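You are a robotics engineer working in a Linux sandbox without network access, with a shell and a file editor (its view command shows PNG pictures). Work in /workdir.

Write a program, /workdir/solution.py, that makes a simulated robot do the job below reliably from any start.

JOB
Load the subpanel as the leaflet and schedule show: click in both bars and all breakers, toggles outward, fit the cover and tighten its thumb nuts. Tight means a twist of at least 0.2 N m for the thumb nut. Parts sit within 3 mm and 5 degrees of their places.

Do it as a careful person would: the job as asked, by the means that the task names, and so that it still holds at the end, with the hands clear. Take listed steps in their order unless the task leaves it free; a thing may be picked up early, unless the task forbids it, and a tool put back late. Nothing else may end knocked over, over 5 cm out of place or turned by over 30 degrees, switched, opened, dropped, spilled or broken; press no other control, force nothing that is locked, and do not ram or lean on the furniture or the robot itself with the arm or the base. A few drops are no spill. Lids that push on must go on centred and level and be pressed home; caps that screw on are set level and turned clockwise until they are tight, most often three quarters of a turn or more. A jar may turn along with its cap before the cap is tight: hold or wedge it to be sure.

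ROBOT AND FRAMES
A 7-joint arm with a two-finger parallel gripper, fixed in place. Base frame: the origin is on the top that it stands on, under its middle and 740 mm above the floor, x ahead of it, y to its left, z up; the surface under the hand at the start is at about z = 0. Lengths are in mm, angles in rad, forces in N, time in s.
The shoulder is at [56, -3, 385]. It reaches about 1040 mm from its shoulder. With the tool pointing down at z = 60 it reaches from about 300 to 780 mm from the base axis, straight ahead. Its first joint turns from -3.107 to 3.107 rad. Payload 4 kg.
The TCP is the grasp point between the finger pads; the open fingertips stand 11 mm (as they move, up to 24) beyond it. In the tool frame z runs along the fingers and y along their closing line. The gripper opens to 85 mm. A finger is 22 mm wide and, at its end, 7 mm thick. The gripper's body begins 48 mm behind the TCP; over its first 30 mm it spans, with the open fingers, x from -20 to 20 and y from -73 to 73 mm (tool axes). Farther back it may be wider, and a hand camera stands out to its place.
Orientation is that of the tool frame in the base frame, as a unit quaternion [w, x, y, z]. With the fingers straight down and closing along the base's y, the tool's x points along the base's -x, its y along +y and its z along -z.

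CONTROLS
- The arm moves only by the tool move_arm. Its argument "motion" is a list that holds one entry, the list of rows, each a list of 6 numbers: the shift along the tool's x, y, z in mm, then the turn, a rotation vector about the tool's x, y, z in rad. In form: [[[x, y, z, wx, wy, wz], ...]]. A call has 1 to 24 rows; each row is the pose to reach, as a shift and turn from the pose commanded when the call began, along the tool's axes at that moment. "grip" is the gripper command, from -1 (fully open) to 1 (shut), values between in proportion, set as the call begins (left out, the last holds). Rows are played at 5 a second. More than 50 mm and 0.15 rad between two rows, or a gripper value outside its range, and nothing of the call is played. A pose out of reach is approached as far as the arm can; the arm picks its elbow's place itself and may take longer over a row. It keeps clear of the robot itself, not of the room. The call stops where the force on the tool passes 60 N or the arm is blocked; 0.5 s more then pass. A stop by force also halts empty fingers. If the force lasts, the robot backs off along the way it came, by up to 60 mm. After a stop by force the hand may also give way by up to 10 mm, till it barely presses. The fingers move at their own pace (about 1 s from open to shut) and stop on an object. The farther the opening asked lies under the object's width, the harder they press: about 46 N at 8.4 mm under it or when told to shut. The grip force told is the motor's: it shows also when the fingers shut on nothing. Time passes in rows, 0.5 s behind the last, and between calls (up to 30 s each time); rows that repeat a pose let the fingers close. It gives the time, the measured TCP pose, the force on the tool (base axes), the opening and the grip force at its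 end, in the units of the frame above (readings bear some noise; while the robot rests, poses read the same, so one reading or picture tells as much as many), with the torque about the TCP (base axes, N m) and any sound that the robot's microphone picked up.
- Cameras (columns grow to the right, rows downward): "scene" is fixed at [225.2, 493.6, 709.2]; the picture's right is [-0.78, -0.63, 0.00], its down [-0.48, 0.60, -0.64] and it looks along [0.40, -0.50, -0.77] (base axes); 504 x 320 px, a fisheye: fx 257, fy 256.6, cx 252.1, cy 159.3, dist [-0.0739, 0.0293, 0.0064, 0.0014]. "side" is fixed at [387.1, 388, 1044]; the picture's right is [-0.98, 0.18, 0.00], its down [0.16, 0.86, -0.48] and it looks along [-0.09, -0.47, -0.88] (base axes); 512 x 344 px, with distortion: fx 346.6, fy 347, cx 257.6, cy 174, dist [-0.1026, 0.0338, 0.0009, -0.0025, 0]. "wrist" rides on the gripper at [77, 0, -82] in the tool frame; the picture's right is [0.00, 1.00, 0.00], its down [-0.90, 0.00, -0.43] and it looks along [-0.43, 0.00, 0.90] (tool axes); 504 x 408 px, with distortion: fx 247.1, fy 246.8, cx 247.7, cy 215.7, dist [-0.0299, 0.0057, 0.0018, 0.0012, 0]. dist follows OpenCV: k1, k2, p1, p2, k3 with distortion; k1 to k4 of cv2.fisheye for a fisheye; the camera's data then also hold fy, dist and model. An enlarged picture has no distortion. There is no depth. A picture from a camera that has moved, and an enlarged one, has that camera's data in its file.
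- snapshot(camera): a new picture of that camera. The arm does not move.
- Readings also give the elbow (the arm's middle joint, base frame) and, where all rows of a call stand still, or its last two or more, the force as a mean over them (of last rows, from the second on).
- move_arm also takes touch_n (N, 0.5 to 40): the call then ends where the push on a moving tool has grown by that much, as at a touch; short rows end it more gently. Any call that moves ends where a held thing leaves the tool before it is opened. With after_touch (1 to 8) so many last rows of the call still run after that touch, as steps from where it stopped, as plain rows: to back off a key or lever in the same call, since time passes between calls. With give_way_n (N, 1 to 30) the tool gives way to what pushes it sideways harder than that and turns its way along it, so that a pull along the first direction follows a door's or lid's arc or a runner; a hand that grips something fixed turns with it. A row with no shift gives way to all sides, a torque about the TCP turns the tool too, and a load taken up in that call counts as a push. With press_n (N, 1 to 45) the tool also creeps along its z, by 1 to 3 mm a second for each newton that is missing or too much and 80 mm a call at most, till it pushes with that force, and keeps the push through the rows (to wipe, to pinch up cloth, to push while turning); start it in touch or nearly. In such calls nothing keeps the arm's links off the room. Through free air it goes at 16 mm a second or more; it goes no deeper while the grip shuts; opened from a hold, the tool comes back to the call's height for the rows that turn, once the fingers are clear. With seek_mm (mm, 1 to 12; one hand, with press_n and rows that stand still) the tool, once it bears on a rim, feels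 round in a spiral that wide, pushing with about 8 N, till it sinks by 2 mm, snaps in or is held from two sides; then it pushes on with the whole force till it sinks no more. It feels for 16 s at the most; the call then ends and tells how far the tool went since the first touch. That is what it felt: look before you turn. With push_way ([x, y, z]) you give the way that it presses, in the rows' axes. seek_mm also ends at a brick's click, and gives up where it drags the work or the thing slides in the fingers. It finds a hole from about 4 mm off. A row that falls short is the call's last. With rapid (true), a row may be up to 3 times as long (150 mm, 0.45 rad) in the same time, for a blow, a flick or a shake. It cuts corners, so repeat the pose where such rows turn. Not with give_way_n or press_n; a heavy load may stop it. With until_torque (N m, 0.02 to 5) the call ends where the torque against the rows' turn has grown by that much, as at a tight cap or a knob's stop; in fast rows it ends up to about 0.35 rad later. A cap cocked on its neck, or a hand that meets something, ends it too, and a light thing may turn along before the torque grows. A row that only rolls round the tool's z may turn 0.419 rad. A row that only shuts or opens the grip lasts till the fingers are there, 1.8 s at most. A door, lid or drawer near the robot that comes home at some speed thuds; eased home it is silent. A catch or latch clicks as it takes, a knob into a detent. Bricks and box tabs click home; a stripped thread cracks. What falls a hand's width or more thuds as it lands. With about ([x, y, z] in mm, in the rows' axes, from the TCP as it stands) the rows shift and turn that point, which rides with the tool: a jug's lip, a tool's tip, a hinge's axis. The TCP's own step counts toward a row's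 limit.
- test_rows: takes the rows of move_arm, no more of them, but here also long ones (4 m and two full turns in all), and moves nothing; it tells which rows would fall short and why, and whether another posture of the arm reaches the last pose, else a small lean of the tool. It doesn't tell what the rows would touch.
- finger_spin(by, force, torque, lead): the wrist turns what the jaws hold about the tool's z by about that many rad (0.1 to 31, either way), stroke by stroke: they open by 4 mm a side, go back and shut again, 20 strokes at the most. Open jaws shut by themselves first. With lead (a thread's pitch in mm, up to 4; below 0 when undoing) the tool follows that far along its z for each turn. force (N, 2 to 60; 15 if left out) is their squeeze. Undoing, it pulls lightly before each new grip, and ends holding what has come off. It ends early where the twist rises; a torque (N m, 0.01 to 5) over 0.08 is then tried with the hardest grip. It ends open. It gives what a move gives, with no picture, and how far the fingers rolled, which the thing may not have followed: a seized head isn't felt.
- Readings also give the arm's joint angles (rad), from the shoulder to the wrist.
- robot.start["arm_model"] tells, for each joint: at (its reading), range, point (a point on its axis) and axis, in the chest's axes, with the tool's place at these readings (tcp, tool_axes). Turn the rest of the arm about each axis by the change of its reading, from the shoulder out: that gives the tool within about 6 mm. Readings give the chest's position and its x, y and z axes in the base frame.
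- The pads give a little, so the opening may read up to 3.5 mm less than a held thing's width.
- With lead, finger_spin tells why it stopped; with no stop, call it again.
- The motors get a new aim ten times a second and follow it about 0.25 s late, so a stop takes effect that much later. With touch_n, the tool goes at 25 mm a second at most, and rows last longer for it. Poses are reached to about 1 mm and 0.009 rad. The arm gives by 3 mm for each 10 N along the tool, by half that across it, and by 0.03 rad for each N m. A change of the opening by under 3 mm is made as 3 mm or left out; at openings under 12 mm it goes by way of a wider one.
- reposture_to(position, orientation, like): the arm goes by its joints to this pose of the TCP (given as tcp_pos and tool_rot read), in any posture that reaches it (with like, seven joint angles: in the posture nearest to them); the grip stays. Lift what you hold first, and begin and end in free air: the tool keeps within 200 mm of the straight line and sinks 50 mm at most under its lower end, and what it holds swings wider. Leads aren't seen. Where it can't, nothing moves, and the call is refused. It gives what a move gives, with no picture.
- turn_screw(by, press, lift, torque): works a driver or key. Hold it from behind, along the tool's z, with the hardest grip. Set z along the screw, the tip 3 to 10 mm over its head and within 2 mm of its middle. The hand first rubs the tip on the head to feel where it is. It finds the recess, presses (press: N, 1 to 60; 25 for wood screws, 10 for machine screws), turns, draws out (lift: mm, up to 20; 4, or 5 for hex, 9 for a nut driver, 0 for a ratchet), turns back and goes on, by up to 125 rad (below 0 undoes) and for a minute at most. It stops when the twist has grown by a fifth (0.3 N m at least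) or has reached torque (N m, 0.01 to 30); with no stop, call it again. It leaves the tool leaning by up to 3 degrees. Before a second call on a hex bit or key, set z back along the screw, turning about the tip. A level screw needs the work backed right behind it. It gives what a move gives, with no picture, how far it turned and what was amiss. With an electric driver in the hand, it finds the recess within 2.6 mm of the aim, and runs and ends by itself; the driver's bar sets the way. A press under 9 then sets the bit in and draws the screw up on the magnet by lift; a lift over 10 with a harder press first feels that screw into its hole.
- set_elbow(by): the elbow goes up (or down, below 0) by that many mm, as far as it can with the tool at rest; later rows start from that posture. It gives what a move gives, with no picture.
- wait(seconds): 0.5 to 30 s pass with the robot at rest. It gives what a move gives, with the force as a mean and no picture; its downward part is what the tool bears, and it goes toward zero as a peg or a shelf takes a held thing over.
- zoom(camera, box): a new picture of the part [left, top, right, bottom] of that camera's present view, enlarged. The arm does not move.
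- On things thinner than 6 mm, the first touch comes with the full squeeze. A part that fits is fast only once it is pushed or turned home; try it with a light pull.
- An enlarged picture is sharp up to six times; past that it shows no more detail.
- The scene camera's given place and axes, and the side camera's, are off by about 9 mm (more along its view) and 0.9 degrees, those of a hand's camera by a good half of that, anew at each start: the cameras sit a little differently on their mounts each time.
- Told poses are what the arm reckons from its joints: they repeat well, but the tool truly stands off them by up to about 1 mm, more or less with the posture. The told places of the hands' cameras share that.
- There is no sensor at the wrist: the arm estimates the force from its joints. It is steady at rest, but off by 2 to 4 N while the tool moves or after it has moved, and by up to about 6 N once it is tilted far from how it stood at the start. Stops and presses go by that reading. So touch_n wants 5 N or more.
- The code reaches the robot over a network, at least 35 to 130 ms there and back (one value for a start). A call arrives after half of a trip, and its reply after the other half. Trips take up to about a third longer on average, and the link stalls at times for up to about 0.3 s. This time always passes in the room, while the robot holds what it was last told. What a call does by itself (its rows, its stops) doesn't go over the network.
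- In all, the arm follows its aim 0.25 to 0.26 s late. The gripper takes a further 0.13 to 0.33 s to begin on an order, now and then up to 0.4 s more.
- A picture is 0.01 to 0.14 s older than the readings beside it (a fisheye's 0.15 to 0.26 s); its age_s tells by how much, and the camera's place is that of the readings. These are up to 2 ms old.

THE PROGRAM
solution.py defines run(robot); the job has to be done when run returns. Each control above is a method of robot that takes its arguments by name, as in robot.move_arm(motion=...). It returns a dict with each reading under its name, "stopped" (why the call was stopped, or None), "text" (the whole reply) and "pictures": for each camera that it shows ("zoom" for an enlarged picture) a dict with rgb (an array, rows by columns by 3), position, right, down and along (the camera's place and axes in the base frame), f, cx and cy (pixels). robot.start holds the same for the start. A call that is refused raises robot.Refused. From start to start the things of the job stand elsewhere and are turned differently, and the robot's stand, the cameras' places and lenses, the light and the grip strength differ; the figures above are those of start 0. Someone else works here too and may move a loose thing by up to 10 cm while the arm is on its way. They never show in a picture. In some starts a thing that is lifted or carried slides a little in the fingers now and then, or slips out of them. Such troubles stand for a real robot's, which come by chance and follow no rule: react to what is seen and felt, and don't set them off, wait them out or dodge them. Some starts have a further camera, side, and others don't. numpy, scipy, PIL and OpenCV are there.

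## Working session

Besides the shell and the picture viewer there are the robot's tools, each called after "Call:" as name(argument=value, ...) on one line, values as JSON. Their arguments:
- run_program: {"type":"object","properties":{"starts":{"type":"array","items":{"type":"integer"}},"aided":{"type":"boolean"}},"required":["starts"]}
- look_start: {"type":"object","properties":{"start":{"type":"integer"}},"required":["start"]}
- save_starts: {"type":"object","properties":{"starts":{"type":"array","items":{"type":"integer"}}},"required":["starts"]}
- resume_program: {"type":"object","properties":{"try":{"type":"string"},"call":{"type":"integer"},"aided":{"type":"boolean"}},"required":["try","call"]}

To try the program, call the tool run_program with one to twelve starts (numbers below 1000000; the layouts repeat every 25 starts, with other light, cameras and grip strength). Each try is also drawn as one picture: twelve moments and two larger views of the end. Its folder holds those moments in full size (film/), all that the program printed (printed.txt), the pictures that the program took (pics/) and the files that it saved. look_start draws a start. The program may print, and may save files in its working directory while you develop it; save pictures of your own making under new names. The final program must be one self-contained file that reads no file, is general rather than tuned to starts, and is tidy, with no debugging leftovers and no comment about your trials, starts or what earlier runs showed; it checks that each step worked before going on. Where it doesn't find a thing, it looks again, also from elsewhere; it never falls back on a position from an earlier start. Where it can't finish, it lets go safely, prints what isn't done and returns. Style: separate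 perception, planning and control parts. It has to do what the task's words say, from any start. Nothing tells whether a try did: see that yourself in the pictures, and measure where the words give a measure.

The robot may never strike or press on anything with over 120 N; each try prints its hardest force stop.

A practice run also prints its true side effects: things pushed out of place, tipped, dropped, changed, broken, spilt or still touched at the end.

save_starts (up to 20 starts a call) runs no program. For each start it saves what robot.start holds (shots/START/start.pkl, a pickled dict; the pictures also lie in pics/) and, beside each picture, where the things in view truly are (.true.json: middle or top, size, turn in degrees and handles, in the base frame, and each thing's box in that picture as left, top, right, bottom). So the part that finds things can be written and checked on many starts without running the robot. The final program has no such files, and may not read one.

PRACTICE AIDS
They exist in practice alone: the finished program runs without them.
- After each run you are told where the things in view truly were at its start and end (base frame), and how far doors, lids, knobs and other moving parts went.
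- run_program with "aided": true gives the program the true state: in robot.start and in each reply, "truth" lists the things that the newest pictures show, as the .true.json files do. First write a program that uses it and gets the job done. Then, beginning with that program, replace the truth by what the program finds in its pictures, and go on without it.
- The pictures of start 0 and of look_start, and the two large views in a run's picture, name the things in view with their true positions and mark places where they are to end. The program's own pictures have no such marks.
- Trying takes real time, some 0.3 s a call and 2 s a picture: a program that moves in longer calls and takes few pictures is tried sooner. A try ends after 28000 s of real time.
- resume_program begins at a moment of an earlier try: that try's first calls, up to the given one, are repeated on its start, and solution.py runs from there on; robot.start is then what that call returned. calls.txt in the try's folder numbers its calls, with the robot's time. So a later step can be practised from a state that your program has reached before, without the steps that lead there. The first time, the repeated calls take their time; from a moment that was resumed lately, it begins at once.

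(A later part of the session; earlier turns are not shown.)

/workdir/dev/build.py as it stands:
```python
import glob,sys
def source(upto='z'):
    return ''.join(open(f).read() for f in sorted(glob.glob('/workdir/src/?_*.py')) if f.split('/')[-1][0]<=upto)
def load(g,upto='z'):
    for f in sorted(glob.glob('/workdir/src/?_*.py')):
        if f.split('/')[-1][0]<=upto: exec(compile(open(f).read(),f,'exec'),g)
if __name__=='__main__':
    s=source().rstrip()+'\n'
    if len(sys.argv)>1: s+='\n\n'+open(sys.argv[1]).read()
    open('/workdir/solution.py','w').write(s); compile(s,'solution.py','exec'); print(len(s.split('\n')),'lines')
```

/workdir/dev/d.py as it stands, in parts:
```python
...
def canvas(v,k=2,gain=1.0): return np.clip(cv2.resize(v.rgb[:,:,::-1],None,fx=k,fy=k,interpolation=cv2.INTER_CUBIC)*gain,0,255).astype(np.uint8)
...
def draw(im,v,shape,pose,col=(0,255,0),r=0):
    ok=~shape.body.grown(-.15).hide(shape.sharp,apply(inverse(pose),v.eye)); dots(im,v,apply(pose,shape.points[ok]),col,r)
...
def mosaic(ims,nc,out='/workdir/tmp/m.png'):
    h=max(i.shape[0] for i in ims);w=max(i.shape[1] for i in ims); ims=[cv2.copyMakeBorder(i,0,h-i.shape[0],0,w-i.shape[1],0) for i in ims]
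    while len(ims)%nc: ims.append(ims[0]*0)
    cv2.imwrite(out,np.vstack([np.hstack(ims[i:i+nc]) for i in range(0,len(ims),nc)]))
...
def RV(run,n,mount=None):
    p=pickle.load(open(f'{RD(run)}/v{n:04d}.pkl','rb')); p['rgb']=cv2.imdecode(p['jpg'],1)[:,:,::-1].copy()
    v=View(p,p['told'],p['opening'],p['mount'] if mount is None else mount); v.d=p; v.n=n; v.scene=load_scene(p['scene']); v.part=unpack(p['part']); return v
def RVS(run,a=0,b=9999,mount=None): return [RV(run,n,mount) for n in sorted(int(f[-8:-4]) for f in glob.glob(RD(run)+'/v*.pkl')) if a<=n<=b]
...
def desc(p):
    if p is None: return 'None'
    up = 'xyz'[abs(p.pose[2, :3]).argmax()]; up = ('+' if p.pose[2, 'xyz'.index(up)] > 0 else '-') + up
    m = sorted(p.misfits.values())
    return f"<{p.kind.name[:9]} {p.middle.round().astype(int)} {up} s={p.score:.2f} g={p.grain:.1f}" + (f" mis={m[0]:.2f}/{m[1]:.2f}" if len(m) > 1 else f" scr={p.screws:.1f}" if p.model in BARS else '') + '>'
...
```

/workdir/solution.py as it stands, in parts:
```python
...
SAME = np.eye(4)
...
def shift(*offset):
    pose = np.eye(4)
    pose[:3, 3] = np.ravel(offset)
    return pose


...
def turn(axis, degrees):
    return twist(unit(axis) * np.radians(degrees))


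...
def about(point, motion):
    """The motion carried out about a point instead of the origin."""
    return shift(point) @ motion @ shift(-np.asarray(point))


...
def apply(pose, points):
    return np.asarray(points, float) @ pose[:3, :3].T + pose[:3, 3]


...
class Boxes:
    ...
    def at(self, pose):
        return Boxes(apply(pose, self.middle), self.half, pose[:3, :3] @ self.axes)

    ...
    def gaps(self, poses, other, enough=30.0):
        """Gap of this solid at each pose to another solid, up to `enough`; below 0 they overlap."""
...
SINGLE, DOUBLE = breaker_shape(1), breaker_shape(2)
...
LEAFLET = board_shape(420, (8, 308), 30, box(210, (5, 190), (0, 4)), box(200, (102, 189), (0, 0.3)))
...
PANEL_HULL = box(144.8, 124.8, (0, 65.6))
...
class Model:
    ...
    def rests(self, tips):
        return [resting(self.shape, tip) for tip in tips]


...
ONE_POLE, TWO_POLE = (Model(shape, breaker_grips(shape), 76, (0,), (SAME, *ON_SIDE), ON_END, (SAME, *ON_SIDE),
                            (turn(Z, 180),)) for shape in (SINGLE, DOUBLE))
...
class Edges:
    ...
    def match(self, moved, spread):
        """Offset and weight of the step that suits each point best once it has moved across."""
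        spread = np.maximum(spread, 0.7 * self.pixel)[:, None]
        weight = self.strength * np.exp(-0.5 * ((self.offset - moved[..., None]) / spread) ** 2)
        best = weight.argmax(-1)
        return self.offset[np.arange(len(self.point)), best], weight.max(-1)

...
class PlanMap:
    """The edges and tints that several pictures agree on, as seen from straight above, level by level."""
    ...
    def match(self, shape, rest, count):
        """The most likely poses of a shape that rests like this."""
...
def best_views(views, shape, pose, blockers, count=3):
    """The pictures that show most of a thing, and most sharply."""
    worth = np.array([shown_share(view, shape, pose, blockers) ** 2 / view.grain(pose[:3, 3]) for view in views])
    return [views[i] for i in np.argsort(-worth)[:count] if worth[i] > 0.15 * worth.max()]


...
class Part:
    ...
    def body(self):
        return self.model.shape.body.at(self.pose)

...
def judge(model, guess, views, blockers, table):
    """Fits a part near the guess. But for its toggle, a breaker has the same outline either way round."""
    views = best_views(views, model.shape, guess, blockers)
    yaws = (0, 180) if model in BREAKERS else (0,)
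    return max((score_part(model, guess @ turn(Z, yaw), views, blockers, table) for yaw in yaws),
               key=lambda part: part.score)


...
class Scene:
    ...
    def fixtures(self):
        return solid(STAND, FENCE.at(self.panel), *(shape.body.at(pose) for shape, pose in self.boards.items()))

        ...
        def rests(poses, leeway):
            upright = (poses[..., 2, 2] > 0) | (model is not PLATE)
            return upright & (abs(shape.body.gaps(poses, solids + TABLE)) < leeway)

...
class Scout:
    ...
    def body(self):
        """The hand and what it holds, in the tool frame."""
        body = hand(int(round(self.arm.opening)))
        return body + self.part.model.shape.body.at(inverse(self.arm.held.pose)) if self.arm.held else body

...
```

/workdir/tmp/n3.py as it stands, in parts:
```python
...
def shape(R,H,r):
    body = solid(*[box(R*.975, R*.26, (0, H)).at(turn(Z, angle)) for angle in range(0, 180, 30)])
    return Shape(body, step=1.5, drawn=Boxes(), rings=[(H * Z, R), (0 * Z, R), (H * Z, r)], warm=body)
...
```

Call:
run_program(starts=[524,525,526,527,528,529,530,531,532,533,534,535])

```text
start 524: the program ran to its end; ended at 2160 s after 1049 calls; force stops 0; side effects: none; picture: runs/084_start524/film.png
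truly, at the start (base frame, mm): subpanel middle [275.0, 141.0, 42.0], turned -87.0 degrees; panel cover middle [234.0, -202.0, 9.0], turned -91.0 degrees; neutral bar middle [487.0, -148.0, 9.0], turned 8.0 degrees; ground bar middle [539.0, -273.0, 7.0], turned -120.0 degrees; dryer breaker middle [382.0, 390.0, 25.0], turned 96.0 degrees; fifteen amp breaker middle [289.0, 386.0, 12.0], turned -123.0 degrees; ground fault breaker middle [186.0, 383.0, 12.0], turned -141.0 degrees; fifteen amp breaker middle [307.0, 664.0, 12.0], turned 27.0 degrees; fifteen amp breaker middle [136.0, 648.0, 12.0], turned -176.0 degrees; ground fault breaker middle [510.0, 581.0, 12.0], turned -105.0 degrees; twenty amp breaker middle [267.0, 541.0, 12.0], turned -26.0 degrees; arc fault breaker middle [382.0, 505.0, 12.0], turned 111.0 degrees; twenty amp breaker middle [128.0, 574.0, 12.0], turned 12.0 degrees; range breaker middle [480.0, 367.0, 25.0], turned 6.0 degrees; arc fault breaker middle [60.0, 442.0, 12.0], turned -146.0 degrees; twenty amp breaker middle [481.0, 226.0, 12.0], turned 67.0 degrees
truly, at the end (base frame, mm): subpanel middle [275.0, 142.0, 42.0], turned -87.0 degrees; panel cover middle [275.0, 142.0, 75.0], turned -87.0 degrees; neutral bar middle [270.0, 254.0, 47.0], turned 92.0 degrees; ground bar middle [280.0, 29.0, 47.0], turned 93.0 degrees; dryer breaker middle [337.0, 186.0, 48.0], turned -87.0 degrees; fifteen amp breaker middle [223.0, 181.0, 48.0], turned -88.0 degrees; ground fault breaker middle [197.0, 180.0, 48.0], turned -87.0 degrees; fifteen amp breaker middle [248.0, 182.0, 48.0], turned -87.0 degrees; fifteen amp breaker middle [299.0, 184.0, 48.0], turned -88.0 degrees; ground fault breaker middle [273.0, 183.0, 48.0], turned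 -87.0 degrees; twenty amp breaker middle [302.0, 101.0, 48.0], turned -87.0 degrees; arc fault breaker middle [226.0, 98.0, 48.0], turned -87.0 degrees; twenty amp breaker middle [353.0, 104.0, 48.0], turned -88.0 degrees; range breaker middle [264.0, 100.0, 48.0], turned -87.0 degrees; arc fault breaker middle [328.0, 102.0, 48.0], turned -87.0 degrees; twenty amp breaker middle [201.0, 97.0, 48.0], turned -88.0 degrees
15 A breaker, left column, place 4: it slipped out of the fingers; try
thumb nut, front stud: it slipped out of the fingers; trying again
step 16 t=2160 real=3252

start 525: the program ran to its end; ended at 2459 s after 1210 calls; force stops 0; side effects: none; picture: runs/084_start525/film.png
truly, at the start (base frame, mm): subpanel middle [189.0, -270.0, 42.0], turned -134.0 degrees; panel cover middle [-114.0, -476.0, 9.0], turned -161.0 degrees; neutral bar middle [150.0, -709.0, 7.0], turned -55.0 degrees; ground bar middle [149.0, -606.0, 9.0], turned -62.0 degrees; dryer breaker middle [521.0, -147.0, 25.0], turned -44.0 degrees; fifteen amp breaker middle [222.0, 45.0, 12.0], turned -141.0 degrees; ground fault breaker middle [167.0, -35.0, 34.0], turned -137.0 degrees; fifteen amp breaker middle [666.0, -42.0, 12.0], turned -61.0 degrees; fifteen amp breaker middle [456.0, -41.0, 12.0], turned 80.0 degrees; ground fault breaker middle [439.0, -202.0, 12.0], turned -20.0 degrees; twenty amp breaker middle [518.0, 168.0, 12.0], turned 100.0 degrees; arc fault breaker middle [592.0, 98.0, 12.0], turned 166.0 degrees; twenty amp breaker middle [414.0, 46.0, 12.0], turned -48.0 degrees; range breaker middle [551.0, 1.0, 25.0], turned -46.0 degrees; arc fault breaker middle [217.0, 169.0, 12.0], turned -138.0 degrees; twenty amp breaker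 middle [326.0, -86.0, 12.0], turned 126.0 degrees
truly, at the end (base frame, mm): subpanel middle [189.0, -270.0, 42.0], turned -134.0 degrees; panel cover middle [189.0, -269.0, 75.0], turned -134.0 degrees; neutral bar middle [267.0, -188.0, 47.0], turned -134.0 degrees; ground bar middle [111.0, -351.0, 47.0], turned 46.0 degrees; dryer breaker middle [264.0, -284.0, 48.0], turned -134.0 degrees; fifteen amp breaker middle [181.0, -205.0, 48.0], turned -134.0 degrees; ground fault breaker middle [163.0, -187.0, 48.0], turned -134.0 degrees; fifteen amp breaker middle [199.0, -222.0, 48.0], turned -134.0 degrees; fifteen amp breaker middle [236.0, -257.0, 48.0], turned -134.0 degrees; ground fault breaker middle [218.0, -240.0, 48.0], turned -134.0 degrees; twenty amp breaker middle [179.0, -317.0, 48.0], turned -134.0 degrees; arc fault breaker middle [124.0, -264.0, 48.0], turned -134.0 degrees; twenty amp breaker middle [105.0, -247.0, 48.0], turned -134.0 degrees; range breaker middle [151.0, -291.0, 48.0], turned -134.0 degrees; arc fault breaker middle [197.0, -335.0, 48.0], turned -134.0 degrees; twenty amp breaker middle [215.0, -352.0, 48.0], turned -134.0 degrees
dryer breaker, left column, place 1: it slipped out of the fingers; tr
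15 A breaker, left column, place 5: it slipped out of the fingers; try
arc fault breaker, right column, place 2: it slipped out of the finger
arc fault breaker, right column, place 2: it slipped out of the finger
arc fault breaker, right column, place 5: it slipped out of the finger
20 A breaker, right column, place 6: it slipped out of the fingers; tr
thumb nut, front stud: it slipped out of the fingers; trying again
thumb nut, front stud: it is no longer where it was; trying again
step 16 t=2459 real=3817

start 526: the program ran to its end; ended at 2059 s after 1035 calls; force stops 0; side effects: none; picture: runs/084_start526/film.png
truly, at the start (base frame, mm): subpanel middle [283.0, 60.0, 42.0], turned -91.0 degrees; panel cover middle [187.0, -303.0, 9.0], turned -116.0 degrees; neutral bar middle [472.0, -81.0, 7.0], turned 0.0 degrees; ground bar middle [672.0, -261.0, 7.0], turned 152.0 degrees; dryer breaker middle [309.0, 483.0, 25.0], turned 42.0 degrees; fifteen amp breaker middle [363.0, 352.0, 12.0], turned 92.0 degrees; ground fault breaker middle [81.0, 314.0, 12.0], turned 136.0 degrees; fifteen amp breaker middle [492.0, 176.0, 12.0], turned -88.0 degrees; fifteen amp breaker middle [186.0, 522.0, 12.0], turned 74.0 degrees; ground fault breaker middle [480.0, 373.0, 12.0], turned 79.0 degrees; twenty amp breaker middle [468.0, 268.0, 12.0], turned 9.0 degrees; arc fault breaker middle [224.0, 362.0, 12.0], turned -45.0 degrees; twenty amp breaker middle [432.0, 500.0, 12.0], turned 106.0 degrees; range breaker middle [324.0, 592.0, 25.0], turned -22.0 degrees; arc fault breaker middle [228.0, 258.0, 12.0], turned 9.0 degrees; twenty amp breaker middle [488.0, 61.0, 12.0], turned 138.0 degrees
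truly, at the end (base frame, mm): subpanel middle [284.0, 60.0, 42.0], turned -91.0 degrees; panel cover middle [285.0, 59.0, 75.0], turned -91.0 degrees; neutral bar middle [286.0, 173.0, 47.0], turned 89.0 degrees; ground bar middle [282.0, -53.0, 47.0], turned -91.0 degrees; dryer breaker middle [348.0, 100.0, 48.0], turned -91.0 degrees; fifteen amp breaker middle [310.0, 101.0, 48.0], turned -91.0 degrees; ground fault breaker middle [284.0, 101.0, 48.0], turned -91.0 degrees; fifteen amp breaker middle [234.0, 102.0, 48.0], turned -91.0 degrees; fifteen amp breaker middle [259.0, 102.0, 48.0], turned -91.0 degrees; ground fault breaker middle [208.0, 103.0, 48.0], turned -91.0 degrees; twenty amp breaker middle [309.0, 18.0, 48.0], turned -91.0 degrees; arc fault breaker middle [232.0, 19.0, 48.0], turned -91.0 degrees; twenty amp breaker middle [359.0, 17.0, 48.0], turned -91.0 degrees; range breaker middle [270.0, 19.0, 48.0], turned -91.0 degrees; arc fault breaker middle [334.0, 18.0, 48.0], turned -91.0 degrees; twenty amp breaker middle [207.0, 20.0, 48.0], turned -91.0 degrees
ground fault breaker, left column, place 3: it is no longer where it w
step 16 t=2059 real=3162

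start 527: the program ran to its end; ended at 1851 s after 917 calls; force stops 0; side effects: none; picture: runs/084_start527/film.png
truly, at the start (base frame, mm): subpanel middle [298.0, 144.0, 42.0], turned -90.0 degrees; panel cover middle [240.0, -202.0, 9.0], turned -90.0 degrees; neutral bar middle [422.0, -106.0, 7.0], turned -152.0 degrees; ground bar middle [655.0, -95.0, 7.0], turned 84.0 degrees; dryer breaker middle [474.0, 482.0, 34.0], turned -68.0 degrees; fifteen amp breaker middle [209.0, 475.0, 34.0], turned 69.0 degrees; ground fault breaker middle [144.0, 355.0, 12.0], turned 124.0 degrees; fifteen amp breaker middle [28.0, 397.0, 12.0], turned -43.0 degrees; fifteen amp breaker middle [91.0, 592.0, 12.0], turned 44.0 degrees; ground fault breaker middle [473.0, 587.0, 12.0], turned -84.0 degrees; twenty amp breaker middle [312.0, 452.0, 12.0], turned 11.0 degrees; arc fault breaker middle [294.0, 351.0, 12.0], turned -102.0 degrees; twenty amp breaker middle [378.0, 555.0, 12.0], turned -79.0 degrees; range breaker middle [408.0, 694.0, 25.0], turned -19.0 degrees; arc fault breaker middle [438.0, 360.0, 12.0], turned 149.0 degrees; twenty amp breaker middle [197.0, 616.0, 12.0], turned -33.0 degrees
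truly, at the end (base frame, mm): subpanel middle [298.0, 145.0, 42.0], turned -90.0 degrees; panel cover middle [300.0, 145.0, 75.0], turned -90.0 degrees; neutral bar middle [299.0, 258.0, 47.0], turned -90.0 degrees; ground bar middle [298.0, 32.0, 47.0], turned 90.0 degrees; dryer breaker middle [362.0, 186.0, 48.0], turned -90.0 degrees; fifteen amp breaker middle [273.0, 186.0, 48.0], turned -90.0 degrees; ground fault breaker middle [222.0, 186.0, 48.0], turned -90.0 degrees; fifteen amp breaker middle [248.0, 186.0, 48.0], turned -90.0 degrees; fifteen amp breaker middle [324.0, 186.0, 48.0], turned -90.0 degrees; ground fault breaker middle [298.0, 186.0, 48.0], turned -90.0 degrees; twenty amp breaker middle [375.0, 103.0, 48.0], turned -90.0 degrees; arc fault breaker middle [248.0, 103.0, 48.0], turned -90.0 degrees; twenty amp breaker middle [222.0, 103.0, 48.0], turned -90.0 degrees; range breaker middle [286.0, 103.0, 48.0], turned -90.0 degrees; arc fault breaker middle [349.0, 103.0, 48.0], turned -90.0 degrees; twenty amp breaker middle [324.0, 103.0, 48.0], turned -90.0 degrees
step 16 t=1851 real=2853

start 528: the program ran to its end; ended at 2018 s after 1028 calls; force stops 0; side effects: none; picture: runs/084_start528/film.png
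truly, at the start (base frame, mm): subpanel middle [293.0, 42.0, 42.0], turned -91.0 degrees; panel cover middle [259.0, -267.0, 9.0], turned -90.0 degrees; neutral bar middle [470.0, -32.0, 7.0], turned -8.0 degrees; ground bar middle [619.0, -334.0, 7.0], turned -51.0 degrees; dryer breaker middle [463.0, 319.0, 25.0], turned -169.0 degrees; fifteen amp breaker middle [472.0, 547.0, 12.0], turned 167.0 degrees; ground fault breaker middle [474.0, 236.0, 12.0], turned 15.0 degrees; fifteen amp breaker middle [393.0, 412.0, 12.0], turned -164.0 degrees; fifteen amp breaker middle [204.0, 461.0, 12.0], turned -178.0 degrees; ground fault breaker middle [385.0, 264.0, 34.0], turned -91.0 degrees; twenty amp breaker middle [121.0, 261.0, 12.0], turned 83.0 degrees; arc fault breaker middle [255.0, 578.0, 12.0], turned -145.0 degrees; twenty amp breaker middle [100.0, 449.0, 12.0], turned -67.0 degrees; range breaker middle [384.0, 513.0, 34.0], turned -81.0 degrees; arc fault breaker middle [293.0, 468.0, 12.0], turned 82.0 degrees; twenty amp breaker middle [298.0, 269.0, 12.0], turned 23.0 degrees
truly, at the end (base frame, mm): subpanel middle [293.0, 42.0, 42.0], turned -91.0 degrees; panel cover middle [293.0, 42.0, 75.0], turned 89.0 degrees; neutral bar middle [295.0, 155.0, 47.0], turned -91.0 degrees; ground bar middle [291.0, -71.0, 47.0], turned 89.0 degrees; dryer breaker middle [357.0, 83.0, 48.0], turned -91.0 degrees; fifteen amp breaker middle [243.0, 85.0, 48.0], turned -91.0 degrees; ground fault breaker middle [218.0, 85.0, 48.0], turned -91.0 degrees; fifteen amp breaker middle [319.0, 83.0, 48.0], turned -91.0 degrees; fifteen amp breaker middle [268.0, 84.0, 48.0], turned -91.0 degrees; ground fault breaker middle [294.0, 84.0, 48.0], turned -91.0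 degrees; twenty amp breaker middle [216.0, 2.0, 48.0], turned -91.0 degrees; arc fault breaker middle [343.0, 0.0, 48.0], turned -91.0 degrees; twenty amp breaker middle [318.0, 0.0, 48.0], turned -91.0 degrees; range breaker middle [280.0, 1.0, 48.0], turned -91.0 degrees; arc fault breaker middle [241.0, 2.0, 48.0], turned -91.0 degrees; twenty amp breaker middle [368.0, -1.0, 48.0], turned -91.0 degrees
20 A breaker, right column, place 1: it does not go in; trying again
20 A breaker, right column, place 6: it slipped out of the fingers; tr
step 16 t=2018 real=3096

start 529: the program ran to its end; ended at 2391 s after 1138 calls; force stops 0; side effects: none; picture: runs/084_start529/film.png
truly, at the start (base frame, mm): subpanel middle [310.0, 250.0, 42.0], turned -90.0 degrees; panel cover middle [291.0, -103.0, 9.0], turned -89.0 degrees; neutral bar middle [496.0, -66.0, 7.0], turned 47.0 degrees; ground bar middle [526.0, -211.0, 7.0], turned 130.0 degrees; dryer breaker middle [209.0, 709.0, 25.0], turned -150.0 degrees; fifteen amp breaker middle [188.0, 618.0, 12.0], turned -156.0 degrees; ground fault breaker middle [270.0, 461.0, 12.0], turned 95.0 degrees; fifteen amp breaker middle [393.0, 721.0, 12.0], turned -60.0 degrees; fifteen amp breaker middle [316.0, 578.0, 12.0], turned -119.0 degrees; ground fault breaker middle [482.0, 242.0, 12.0], turned -68.0 degrees; twenty amp breaker middle [161.0, 501.0, 12.0], turned 146.0 degrees; arc fault breaker middle [472.0, 442.0, 12.0], turned -153.0 degrees; twenty amp breaker middle [490.0, 669.0, 12.0], turned -41.0 degrees; range breaker middle [494.0, 778.0, 25.0], turned -165.0 degrees; arc fault breaker middle [79.0, 377.0, 12.0], turned 54.0 degrees; twenty amp breaker middle [430.0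, 551.0, 12.0], turned 14.0 degrees
truly, at the end (base frame, mm): subpanel middle [310.0, 250.0, 42.0], turned -90.0 degrees; panel cover middle [310.0, 250.0, 75.0], turned -90.0 degrees; neutral bar middle [310.0, 363.0, 47.0], turned 90.0 degrees; ground bar middle [310.0, 137.0, 47.0], turned 90.0 degrees; dryer breaker middle [374.0, 292.0, 48.0], turned -90.0 degrees; fifteen amp breaker middle [336.0, 292.0, 48.0], turned -90.0 degrees; ground fault breaker middle [310.0, 292.0, 48.0], turned -90.0 degrees; fifteen amp breaker middle [259.0, 292.0, 48.0], turned -90.0 degrees; fifteen amp breaker middle [285.0, 292.0, 48.0], turned -90.0 degrees; ground fault breaker middle [234.0, 292.0, 48.0], turned -90.0 degrees; twenty amp breaker middle [387.0, 209.0, 48.0], turned -90.0 degrees; arc fault breaker middle [260.0, 209.0, 48.0], turned -90.0 degrees; twenty amp breaker middle [234.0, 209.0, 48.0], turned -90.0 degrees; range breaker middle [298.0, 209.0, 48.0], turned -90.0 degrees; arc fault breaker middle [361.0, 209.0, 48.0], turned -90.0 degrees; twenty amp breaker middle [336.0, 209.0, 48.0], turned -90.0 degrees
15 A breaker, left column, place 2: it slipped out of the fingers; try
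15 A breaker, left column, place 4: it slipped out of the fingers; try
15 A breaker, left column, place 4: it is no longer where it was; tryi
15 A breaker, left column, place 4: it is no longer where it was; tryi
ground fault breaker, left column, place 6: it slipped out of the fing
ground fault breaker, left column, place 6: it is no longer where it w
step 16 t=2391 real=3583

start 530: the program ran to its end; ended at 1948 s after 958 calls; force stops 0; side effects: none; picture: runs/084_start530/film.png
truly, at the start (base frame, mm): subpanel middle [310.0, 100.0, 42.0], turned -90.0 degrees; panel cover middle [207.0, -243.0, 9.0], turned -89.0 degrees; neutral bar middle [451.0, -183.0, 7.0], turned 170.0 degrees; ground bar middle [610.0, -174.0, 7.0], turned -121.0 degrees; dryer breaker middle [404.0, 422.0, 34.0], turned -93.0 degrees; fifteen amp breaker middle [196.0, 466.0, 12.0], turned -132.0 degrees; ground fault breaker middle [488.0, 466.0, 12.0], turned 89.0 degrees; fifteen amp breaker middle [102.0, 522.0, 12.0], turned 123.0 degrees; fifteen amp breaker middle [246.0, 314.0, 12.0], turned -35.0 degrees; ground fault breaker middle [496.0, 138.0, 12.0], turned 59.0 degrees; twenty amp breaker middle [495.0, 365.0, 12.0], turned -146.0 degrees; arc fault breaker middle [139.0, 324.0, 12.0], turned -89.0 degrees; twenty amp breaker middle [261.0, 643.0, 12.0], turned -103.0 degrees; range breaker middle [450.0, 568.0, 25.0], turned -95.0 degrees; arc fault breaker middle [301.0, 483.0, 12.0], turned 102.0 degrees; twenty amp breaker middle [322.0, 299.0, 12.0], turned -80.0 degrees
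truly, at the end (base frame, mm): subpanel middle [311.0, 99.0, 42.0], turned -90.0 degrees; panel cover middle [312.0, 98.0, 75.0], turned -90.0 degrees; neutral bar middle [312.0, 212.0, 47.0], turned -90.0 degrees; ground bar middle [311.0, -14.0, 47.0], turned -90.0 degrees; dryer breaker middle [375.0, 140.0, 48.0], turned -90.0 degrees; fifteen amp breaker middle [337.0, 140.0, 48.0], turned -90.0 degrees; ground fault breaker middle [312.0, 140.0, 48.0], turned -90.0 degrees; fifteen amp breaker middle [261.0, 140.0, 48.0], turned -90.0 degrees; fifteen amp breaker middle [286.0, 140.0, 48.0], turned -90.0 degrees; ground fault breaker middle [235.0, 141.0, 48.0], turned -91.0 degrees; twenty amp breaker middle [387.0, 57.0, 48.0], turned -91.0 degrees; arc fault breaker middle [260.0, 57.0, 48.0], turned -90.0 degrees; twenty amp breaker middle [336.0, 57.0, 48.0], turned -90.0 degrees; range breaker middle [298.0, 57.0, 48.0], turned -90.0 degrees; arc fault breaker middle [362.0, 57.0, 48.0], turned -90.0 degrees; twenty amp breaker middle [235.0, 58.0, 48.0], turned -90.0 degrees
range breaker, right column, place 4: it is no longer where it was; tr
step 16 t=1948 real=2923

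start 531: the program ran to its end; ended at 2003 s after 1017 calls; force stops 0; side effects: none; picture: runs/084_start531/film.png
truly, at the start (base frame, mm): subpanel middle [284.0, 145.0, 42.0], turned -90.0 degrees; panel cover middle [246.0, -181.0, 9.0], turned -93.0 degrees; neutral bar middle [537.0, -107.0, 7.0], turned -87.0 degrees; ground bar middle [460.0, -354.0, 7.0], turned 161.0 degrees; dryer breaker middle [332.0, 494.0, 25.0], turned 89.0 degrees; fifteen amp breaker middle [118.0, 619.0, 12.0], turned 165.0 degrees; ground fault breaker middle [356.0, 359.0, 12.0], turned 177.0 degrees; fifteen amp breaker middle [29.0, 334.0, 12.0], turned 10.0 degrees; fifteen amp breaker middle [480.0, 482.0, 12.0], turned -93.0 degrees; ground fault breaker middle [311.0, 603.0, 12.0], turned -75.0 degrees; twenty amp breaker middle [406.0, 684.0, 12.0], turned -169.0 degrees; arc fault breaker middle [257.0, 705.0, 12.0], turned -2.0 degrees; twenty amp breaker middle [472.0, 377.0, 12.0], turned 95.0 degrees; range breaker middle [447.0, 587.0, 25.0], turned 91.0 degrees; arc fault breaker middle [249.0, 351.0, 34.0], turned -130.0 degrees; twenty amp breaker middle [180.0, 480.0, 12.0], turned 79.0 degrees
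truly, at the end (base frame, mm): subpanel middle [285.0, 144.0, 42.0], turned -90.0 degrees; panel cover middle [286.0, 144.0, 75.0], turned -90.0 degrees; neutral bar middle [285.0, 257.0, 47.0], turned -90.0 degrees; ground bar middle [285.0, 31.0, 47.0], turned 90.0 degrees; dryer breaker middle [348.0, 186.0, 48.0], turned -90.0 degrees; fifteen amp breaker middle [259.0, 186.0, 48.0], turned -90.0 degrees; ground fault breaker middle [209.0, 186.0, 48.0], turned -90.0 degrees; fifteen amp breaker middle [234.0, 186.0, 48.0], turned -90.0 degrees; fifteen amp breaker middle [310.0, 186.0, 48.0], turned -90.0 degrees; ground fault breaker middle [285.0, 186.0, 48.0], turned -90.0 degrees; twenty amp breaker middle [209.0, 103.0, 48.0], turned -90.0 degrees; arc fault breaker middle [336.0, 103.0, 48.0], turned -90.0 degrees; twenty amp breaker middle [361.0, 103.0, 48.0], turned -90.0 degrees; range breaker middle [272.0, 103.0, 48.0], turned -90.0 degrees; arc fault breaker middle [234.0, 103.0, 48.0], turned -90.0 degrees; twenty amp breaker middle [310.0, 103.0, 48.0], turned -90.0 degrees
step 16 t=2003 real=3039

start 532: the program ran to its end; ended at 1819 s after 928 calls; force stops 0; side effects: none; picture: runs/084_start532/film.png
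truly, at the start (base frame, mm): subpanel middle [309.0, 139.0, 42.0], turned -90.0 degrees; panel cover middle [261.0, -212.0, 9.0], turned -91.0 degrees; neutral bar middle [599.0, -153.0, 7.0], turned -171.0 degrees; ground bar middle [488.0, -13.0, 7.0], turned 13.0 degrees; dryer breaker middle [439.0, 345.0, 25.0], turned -91.0 degrees; fifteen amp breaker middle [298.0, 478.0, 12.0], turned -35.0 degrees; ground fault breaker middle [128.0, 271.0, 34.0], turned -80.0 degrees; fifteen amp breaker middle [60.0, 588.0, 12.0], turned 100.0 degrees; fifteen amp breaker middle [126.0, 401.0, 12.0], turned -123.0 degrees; ground fault breaker middle [503.0, 482.0, 12.0], turned 178.0 degrees; twenty amp breaker middle [271.0, 668.0, 12.0], turned -102.0 degrees; arc fault breaker middle [173.0, 538.0, 12.0], turned 132.0 degrees; twenty amp breaker middle [394.0, 556.0, 12.0], turned -65.0 degrees; range breaker middle [443.0, 671.0, 25.0], turned 130.0 degrees; arc fault breaker middle [307.0, 341.0, 34.0], turned -98.0 degrees; twenty amp breaker middle [410.0, 462.0, 12.0], turned 113.0 degrees
truly, at the end (base frame, mm): subpanel middle [309.0, 139.0, 42.0], turned -90.0 degrees; panel cover middle [310.0, 139.0, 75.0], turned -90.0 degrees; neutral bar middle [308.0, 252.0, 47.0], turned -90.0 degrees; ground bar middle [310.0, 26.0, 47.0], turned 90.0 degrees; dryer breaker middle [372.0, 181.0, 48.0], turned -90.0 degrees; fifteen amp breaker middle [258.0, 180.0, 48.0], turned -89.0 degrees; ground fault breaker middle [233.0, 180.0, 48.0], turned -89.0 degrees; fifteen amp breaker middle [284.0, 180.0, 48.0], turned -89.0 degrees; fifteen amp breaker middle [334.0, 181.0, 48.0], turned -90.0 degrees; ground fault breaker middle [309.0, 181.0, 48.0],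 turned -90.0 degrees; twenty amp breaker middle [233.0, 97.0, 48.0], turned -89.0 degrees; arc fault breaker middle [360.0, 98.0, 48.0], turned -90.0 degrees; twenty amp breaker middle [335.0, 98.0, 48.0], turned -90.0 degrees; range breaker middle [297.0, 97.0, 48.0], turned -89.0 degrees; arc fault breaker middle [259.0, 97.0, 48.0], turned -90.0 degrees; twenty amp breaker middle [386.0, 98.0, 48.0], turned -90.0 degrees
step 16 t=1819 real=2872

start 533: the program ran to its end; ended at 2410 s after 1157 calls; force stops 0; side effects: none; picture: runs/084_start533/film.png
truly, at the start (base frame, mm): subpanel middle [310.0, 100.0, 42.0], turned -90.0 degrees; panel cover middle [254.0, -234.0, 9.0], turned -92.0 degrees; neutral bar middle [469.0, -1.0, 7.0], turned 7.0 degrees; ground bar middle [503.0, -310.0, 7.0], turned -79.0 degrees; dryer breaker middle [370.0, 407.0, 25.0], turned -4.0 degrees; fifteen amp breaker middle [284.0, 457.0, 34.0], turned -88.0 degrees; ground fault breaker middle [96.0, 306.0, 12.0], turned -78.0 degrees; fifteen amp breaker middle [240.0, 633.0, 12.0], turned -148.0 degrees; fifteen amp breaker middle [200.0, 503.0, 12.0], turned -44.0 degrees; ground fault breaker middle [462.0, 301.0, 12.0], turned 42.0 degrees; twenty amp breaker middle [486.0, 587.0, 12.0], turned -151.0 degrees; arc fault breaker middle [88.0, 418.0, 12.0], turned -173.0 degrees; twenty amp breaker middle [350.0, 561.0, 12.0], turned -99.0 degrees; range breaker middle [491.0, 477.0, 25.0], turned 100.0 degrees; arc fault breaker middle [212.0, 317.0, 12.0], turned 119.0 degrees; twenty amp breaker middle [360.0, 286.0, 12.0], turned 33.0 degrees
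truly, at the end (base frame, mm): subpanel middle [311.0, 100.0, 42.0], turned -90.0 degrees; panel cover middle [311.0, 101.0, 75.0], turned -90.0 degrees; neutral bar middle [311.0, 213.0, 47.0], turned -90.0 degrees; ground bar middle [310.0, -13.0, 47.0], turned -90.0 degrees; dryer breaker middle [375.0, 142.0, 48.0], turned -90.0 degrees; fifteen amp breaker middle [285.0, 142.0, 48.0], turned -90.0 degrees; ground fault breaker middle [235.0, 142.0, 48.0], turned -91.0 degrees; fifteen amp breaker middle [260.0, 142.0, 48.0], turned -90.0 degrees; fifteen amp breaker middle [336.0, 142.0, 48.0], turned -90.0 degrees; ground fault breaker middle [311.0, 142.0, 48.0], turned -90.0 degrees; twenty amp breaker middle [336.0, 59.0, 48.0], turned -90.0 degrees; arc fault breaker middle [361.0, 59.0, 48.0], turned -90.0 degrees; twenty amp breaker middle [234.0, 59.0, 48.0], turned -90.0 degrees; range breaker middle [298.0, 59.0, 48.0], turned -90.0 degrees; arc fault breaker middle [260.0, 59.0, 48.0], turned -90.0 degrees; twenty amp breaker middle [387.0, 59.0, 48.0], turned -90.0 degrees
neutral bar, left holder: it slipped out of the fingers; trying again
neutral bar, left holder: it slipped out of the fingers; trying again
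15 A breaker, left column, place 4: it is no longer where it was; tryi
15 A breaker, left column, place 5: it slipped out of the fingers; try
20 A breaker, right column, place 1: the fingers met something; trying
20 A breaker, right column, place 1: the fingers met something; trying
step 16 t=2410 real=3605

start 534: the program ran to its end; ended at 1827 s after 899 calls; force stops 0; side effects: none; picture: runs/084_start534/film.png
truly, at the start (base frame, mm): subpanel middle [269.0, 106.0, 42.0], turned -86.0 degrees; panel cover middle [260.0, -247.0, 9.0], turned -83.0 degrees; neutral bar middle [441.0, -73.0, 9.0], turned 11.0 degrees; ground bar middle [592.0, -215.0, 7.0], turned 142.0 degrees; dryer breaker middle [395.0, 332.0, 25.0], turned 15.0 degrees; fifteen amp breaker middle [283.0, 340.0, 12.0], turned -135.0 degrees; ground fault breaker middle [-15.0, 516.0, 12.0], turned 71.0 degrees; fifteen amp breaker middle [286.0, 423.0, 34.0], turned -87.0 degrees; fifteen amp breaker middle [302.0, 646.0, 12.0], turned -32.0 degrees; ground fault breaker middle [122.0, 329.0, 12.0], turned 101.0 degrees; twenty amp breaker middle [436.0, 545.0, 12.0], turned 92.0 degrees; arc fault breaker middle [134.0, 495.0, 12.0], turned -95.0 degrees; twenty amp breaker middle [421.0, 444.0, 12.0], turned -156.0 degrees; range breaker middle [340.0, 569.0, 25.0], turned 177.0 degrees; arc fault breaker middle [230.0, 537.0, 12.0], turned 83.0 degrees; twenty amp breaker middle [-7.0, 341.0, 12.0], turned -34.0 degrees
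truly, at the end (base frame, mm): subpanel middle [270.0, 106.0, 42.0], turned -86.0 degrees; panel cover middle [271.0, 106.0, 75.0], turned -86.0 degrees; neutral bar middle [262.0, 219.0, 47.0], turned 94.0 degrees; ground bar middle [277.0, -6.0, 47.0], turned -86.0 degrees; dryer breaker middle [330.0, 152.0, 48.0], turned -86.0 degrees; fifteen amp breaker middle [242.0, 146.0, 48.0], turned -86.0 degrees; ground fault breaker middle [267.0, 148.0, 48.0], turned -86.0 degrees; fifteen amp breaker middle [292.0, 149.0, 48.0], turned -86.0 degrees; fifteen amp breaker middle [216.0, 144.0, 48.0], turned -86.0 degrees; ground fault breaker middle [191.0, 143.0, 48.0], turned -86.0 degrees; twenty amp breaker middle [197.0, 60.0, 48.0], turned -86.0 degrees; arc fault breaker middle [222.0, 61.0, 48.0], turned -86.0 degrees; twenty amp breaker middle [298.0, 67.0, 48.0], turned -86.0 degrees; range breaker middle [260.0, 64.0, 48.0], turned -86.0 degrees; arc fault breaker middle [323.0, 68.0, 48.0], turned -86.0 degrees; twenty amp breaker middle [349.0, 70.0, 48.0], turned -86.0 degrees
step 16 t=1827 real=2866

start 535: the program ran to its end; ended at 3521 s after 1346 calls; force stops 0; side effects: none; picture: runs/084_start535/film.png
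truly, at the start (base frame, mm): subpanel middle [310.0, 150.0, 42.0], turned -90.0 degrees; panel cover middle [259.0, -209.0, 9.0], turned -97.0 degrees; neutral bar middle [490.0, 1.0, 9.0], turned 9.0 degrees; ground bar middle [538.0, -364.0, 7.0], turned -6.0 degrees; dryer breaker middle [405.0, 354.0, 25.0], turned 81.0 degrees; fifteen amp breaker middle [232.0, 596.0, 12.0], turned -89.0 degrees; ground fault breaker middle [92.0, 263.0, 12.0], turned -74.0 degrees; fifteen amp breaker middle [128.0, 635.0, 12.0], turned 126.0 degrees; fifteen amp breaker middle [92.0, 461.0, 12.0], turned 86.0 degrees; ground fault breaker middle [477.0, 232.0, 12.0], turned -133.0 degrees; twenty amp breaker middle [316.0, 636.0, 12.0], turned -53.0 degrees; arc fault breaker middle [140.0, 357.0, 12.0], turned -166.0 degrees; twenty amp breaker middle [302.0, 490.0, 12.0], turned -87.0 degrees; range breaker middle [486.0, 660.0, 25.0], turned -174.0 degrees; arc fault breaker middle [201.0, 482.0, 12.0], turned 78.0 degrees; twenty amp breaker middle [290.0, 349.0, 12.0], turned -54.0 degrees
truly, at the end (base frame, mm): subpanel middle [311.0, 149.0, 42.0], turned -90.0 degrees; panel cover middle [259.0, -209.0, 9.0], turned -97.0 degrees; neutral bar middle [311.0, 262.0, 47.0], turned 90.0 degrees; ground bar middle [311.0, 36.0, 47.0], turned -90.0 degrees; dryer breaker middle [374.0, 191.0, 48.0], turned -90.0 degrees; fifteen amp breaker middle [260.0, 191.0, 48.0], turned -90.0 degrees; ground fault breaker middle [311.0, 191.0, 48.0], turned -90.0 degrees; fifteen amp breaker middle [336.0, 191.0, 48.0], turned -90.0 degrees; fifteen amp breaker middle [286.0, 191.0, 48.0], turned -90.0 degrees; ground fault breaker middle [488.0, 245.0, 12.0], turned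 -125.0 degrees; twenty amp breaker middle [316.0, 636.0, 12.0], turned -53.0 degrees; arc fault breaker middle [140.0, 357.0, 12.0], turned -166.0 degrees; twenty amp breaker middle [302.0, 490.0, 12.0], turned -87.0 degrees; range breaker middle [486.0, 660.0, 25.0], turned -174.0 degrees; arc fault breaker middle [201.0, 482.0, 12.0], turned 78.0 degrees; twenty amp breaker middle [290.0, 349.0, 12.0], turned -54.0 degrees
ground fault breaker, left column, place 3: it slipped out of the fing
ground fault breaker, left column, place 3: it slipped out of the fing
ground fault breaker, left column, place 6: it slipped out of the fing
ground fault breaker, left column, place 6: it does not lie as was tho
ground fault breaker, left column, place 6: it is no longer where it w
ground fault breaker, left column, place 6: it is no longer where it w
ground fault breaker, left column, place 6: it is no longer where it w
ground fault breaker, left column, place 6: it is no longer where it w
ground fault breaker, left column, place 6: it is no longer where it w
ground fault breaker, left column, place 6: it is no longer where it w
ground fault breaker, left column, place 6: it is no longer where it w
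Stopped: no ground fault breaker is to be seen. Not done: ground fault
step 7 t=3521 real=4944
```

```bash
cd /workdir; python dev/build.py; cp solution.py tmp/clean_084.py; grep -v '   \. \|pic \|sight\|cal \|fit \|noroute' runs/084_start535/log.txt | sed -n '/fill ===== 7/,$p' | grep -v 'track ->\|search ->' | cut -c1-125 | head -70
```

```text
2532 lines
 448    959 fill ===== 7 ground fault breaker left column, place 6
 448    959 inspect <ground fa [476 232  12] -y s=0.69 g=1.4 mis=0.13/0.49>
 451    961 inspect -> <ground fa [476 232  12] -y s=0.64 g=0.4 mis=0.37/0.72> cpu=1.6
 451    961 pick_up <ground fa [476 232  12] -y s=0.64 g=0.4 mis=0.37/0.72>
 460    981 pick_up -> w=76 tilt=15 cpu=3.4
 462    983 SETBACK it slipped out of the fingers
 462    983 PRINT ground fault breaker, left column, place 6: it slipped out of the fingers; trying again
 462    983 recover 
 486   1048 pick_up <20 A brea [258 114  40] -y s=0.27 g=0.9 mis=0.74/0.74>
 491   1088 SETBACK it does not lie as was thought
 491   1088 PRINT ground fault breaker, left column, place 6: it does not lie as was thought; trying again
 491   1088 recover 
 513   1145 pick_up <15 A brea [333 255  78] -z s=0.29 g=0.9 mis=0.75/0.75>
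 518   1186 SETBACK it is no longer where it was
 518   1186 PRINT ground fault breaker, left column, place 6: it is no longer where it was; trying again
 518   1186 recover 
 518   1186 check_panel [310.4 149.    0.   -0.   -0.  -90.1]
 520   1191 check_panel -> [310.4 149.    0.   -0.   -0.  -90.1] cpu=2.8
 541   1247 inspect <range bre [485 660  25] +y s=0.53 g=1.7 mis=0.07/1.68>
 544   1281 inspect -> <range bre [485 660  25] +y s=0.52 g=0.4 mis=0.20/2.02> cpu=10.8
 544   1281 tour 
 590   1368 inspect <arc fault [140 357  12] +y s=0.78 g=0.3 mis=0.15/0.64>
 595   1386 inspect -> <arc fault [140 357  12] +y s=0.74 g=0.3 mis=0.39/0.60> cpu=2.8
 595   1386 inspect <arc fault [200 482  12] +y s=0.74 g=0.4 mis=0.10/0.67>
 598   1391 inspect -> <arc fault [201 482  12] +y s=0.65 g=0.3 mis=0.11/0.61> cpu=5.2
 598   1391 inspect <range bre [485 660  25] +y s=0.52 g=0.4 mis=0.20/2.02>
 601   1399 inspect -> <range bre [485 660  25] +y s=0.54 g=0.3 mis=0.24/2.17> cpu=8.1
 601   1399 inspect <20 A brea [302 490  12] +y s=0.76 g=0.3 mis=0.06/1.18>
 604   1409 inspect -> <20 A brea [302 490  12] +y s=0.60 g=0.3 mis=0.19/1.03> cpu=7.1
 604   1409 inspect <20 A brea [289 350  12] +y s=0.66 g=0.4 mis=0.08/1.05>
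 607   1418 inspect -> <20 A brea [288 349  12] +y s=0.64 g=0.3 mis=0.22/0.96> cpu=7.4
 607   1418 inspect <20 A brea [315 636  12] +y s=0.65 g=0.3 mis=0.21/1.63>
 610   1427 inspect -> <20 A brea [315 636  12] +y s=0.64 g=0.4 mis=0.15/1.07> cpu=4.2
 610   1427 tour 
 654   1515 inspect <arc fault [140 357  12] +y s=0.74 g=0.3 mis=0.39/0.60>
 658   1531 inspect -> <arc fault [140 357  12] +y s=0.61 g=0.3 mis=0.15/0.68> cpu=3.7
 658   1531 inspect <arc fault [201 482  12] +y s=0.55 g=0.4 mis=0.27/0.72>
 661   1536 inspect -> <arc fault [201 483  12] +y s=0.67 g=0.3 mis=0.10/0.68> cpu=8.2
 661   1536 inspect <20 A brea [315 636  12] +y s=0.64 g=0.4 mis=0.15/1.07>
 664   1546 inspect -> <20 A brea [316 636  12] +y s=0.60 g=0.4 mis=0.33/1.52> cpu=5.1
 664   1546 inspect <20 A brea [302 490  12] +y s=0.60 g=0.3 mis=0.19/1.03>
 667   1553 inspect -> <20 A brea [302 490  12] +y s=0.58 g=0.3 mis=0.41/1.34> cpu=5.9
 667   1553 inspect <range bre [485 660  25] +y s=0.54 g=0.3 mis=0.24/2.17>
 670   1561 inspect -> <range bre [486 660  25] +y s=0.59 g=0.3 mis=0.22/1.79> cpu=5.2
 670   1561 inspect <20 A brea [288 349  12] +y s=0.64 g=0.3 mis=0.22/0.96>
 673   1568 inspect -> <20 A brea [289 349  12] +y s=0.58 g=0.4 mis=0.27/1.67> cpu=3.9
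 673   1568 tour 
 727   1680 SETBACK no ground fault breaker is to be seen
 747   1753 pick_up <15 A brea [315  44  82] -z s=0.21 g=0.9 mis=0.75/0.75>
 749   1787 SETBACK it is no longer where it was
 749   1787 PRINT ground fault breaker, left column, place 6: it is no longer where it was; trying again
 749   1787 recover 
 791   1934 pick_up <15 A brea [284 253  83] -z s=0.23 g=0.9 mis=0.75/0.75>
 795   1974 SETBACK it is no longer where it was
 795   1974 PRINT ground fault breaker, left column, place 6: it is no longer where it was; trying again
 795   1974 recover 
 795   1974 check_panel [310.4 149.1   0.   -0.   -0.  -90.1]
 797   1978 check_panel -> [310.4 149.1   0.   -0.   -0.  -90.1] cpu=2.6
 830   2081 pick_up <15 A brea [310 168 102] -z s=0.27 g=0.8 mis=0.75/0.75>
 832   2115 SETBACK it is no longer where it was
 832   2115 PRINT ground fault breaker, left column, place 6: it is no longer where it was; trying again
 832   2115 recover 
 842   2129 inspect <15 A brea [ 399 -475   38] -x s=0.21 g=1.3 mis=0.33/0.85>
 846   2163 inspect -> None cpu=4.6
 846   2163 tour 
 893   2244 inspect <arc fault [201 483  12] +y s=0.67 g=0.3 mis=0.10/0.68>
 896   2254 inspect -> <arc fault [201 482  12] +y s=0.61 g=0.3 mis=0.20/0.67> cpu=4.9
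 896   2254 inspect <arc fault [140 357  12] +y s=0.61 g=0.3 mis=0.15/0.68>
 899   2260 inspect -> <arc fault [140 357  12] +y s=0.75 g=0.3 mis=0.35/0.67> cpu=3.0
 899   2260 inspect <20 A brea [302 490  12] +y s=0.75 g=0.3 mis=0.20/1.00>
```

```bash
cd /workdir; cat > tmp/t.py <<'E'
import sys; sys.path.insert(0,'/workdir/dev')
from d import *
run='084_start535'; vs=RVS(run,462,590); sc=vs[-1].scene
old=[p for p in RV(run,451).scene.loose if np.linalg.norm(p.middle-[476,232,12])<10][0]
guess=shift(12,13,0)@about(old.middle,turn(Z,8))@old.pose
fixed=sc.fixtures()+PANEL_HULL.at(sc.panel); ims=[]
for name,V in (('first',vs[:1]),('tour',[v for v in vs if v.n>544])):
    p=judge(ONE_POLE,guess,V,fixed,sc.table); print(name,desc(p),'gap',p.body.gaps(SAME,fixed),'guess gap',ONE_POLE.shape.body.gaps(guess,fixed))
    plan=PlanMap(V,sc.table,np.array([380,140]),np.array([600,360]),3.0,fixed)
    for rest in ONE_POLE.rests(ONE_POLE.lying):
        for f in plan.match(SINGLE,rest,2): print('   ',apply(f.pose,SINGLE.middle),round(f.score,2),SINGLE.body.gaps(f.pose,fixed))
print([desc(q) for q in sc.loose if np.linalg.norm(q.middle-[488,245,12])<90])
for v in [vs[0]]+best_views(vs,SINGLE,guess,fixed,2):
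    im=canvas(v,1); draw(im,v,SINGLE,p.pose); draw(im,v,LEAFLET,sc.boards[LEAFLET],(0,0,255),1); ims.append(im)
mosaic(ims,3)
E
timeout 60 python tmp/t.py; python -m pyflakes solution.py 2>&1 | head -5; awk 'length>120' solution.py | wc -l
```

```text
first <ground fa [488 245  12] -y s=0.69 g=1.3 mis=0.16/0.52> gap [-4.83] guess gap [-5.28]
    [488. 245.  34.] 0.41 [11.49]
    [500. 263.  34.] 0.39 [-6.53]
    [488.  242.   12.4] 0.71 [-5.3]
    [506.  233.   12.4] 0.53 [-9.68]
    [488.  245.   12.4] 0.72 [-4.85]
    [503.  233.   12.4] 0.51 [-2.18]
tour <ground fa [488 245  12] -y s=0.69 g=1.3 mis=0.18/0.50> gap [-5.5] guess gap [-5.28]
    [512. 239.  34.] 0.37 [-10.05]
    [521. 260.  34.] 0.33 [-23.94]
    [485.  245.   12.4] 0.59 [-2.29]
    [503.  230.   12.4] 0.49 [-6.69]
    [485.  245.   12.4] 0.62 [-3.28]
    [503.  230.   12.4] 0.45 [-2.44]
[]
python3.13: No module named pyflakes
0
```

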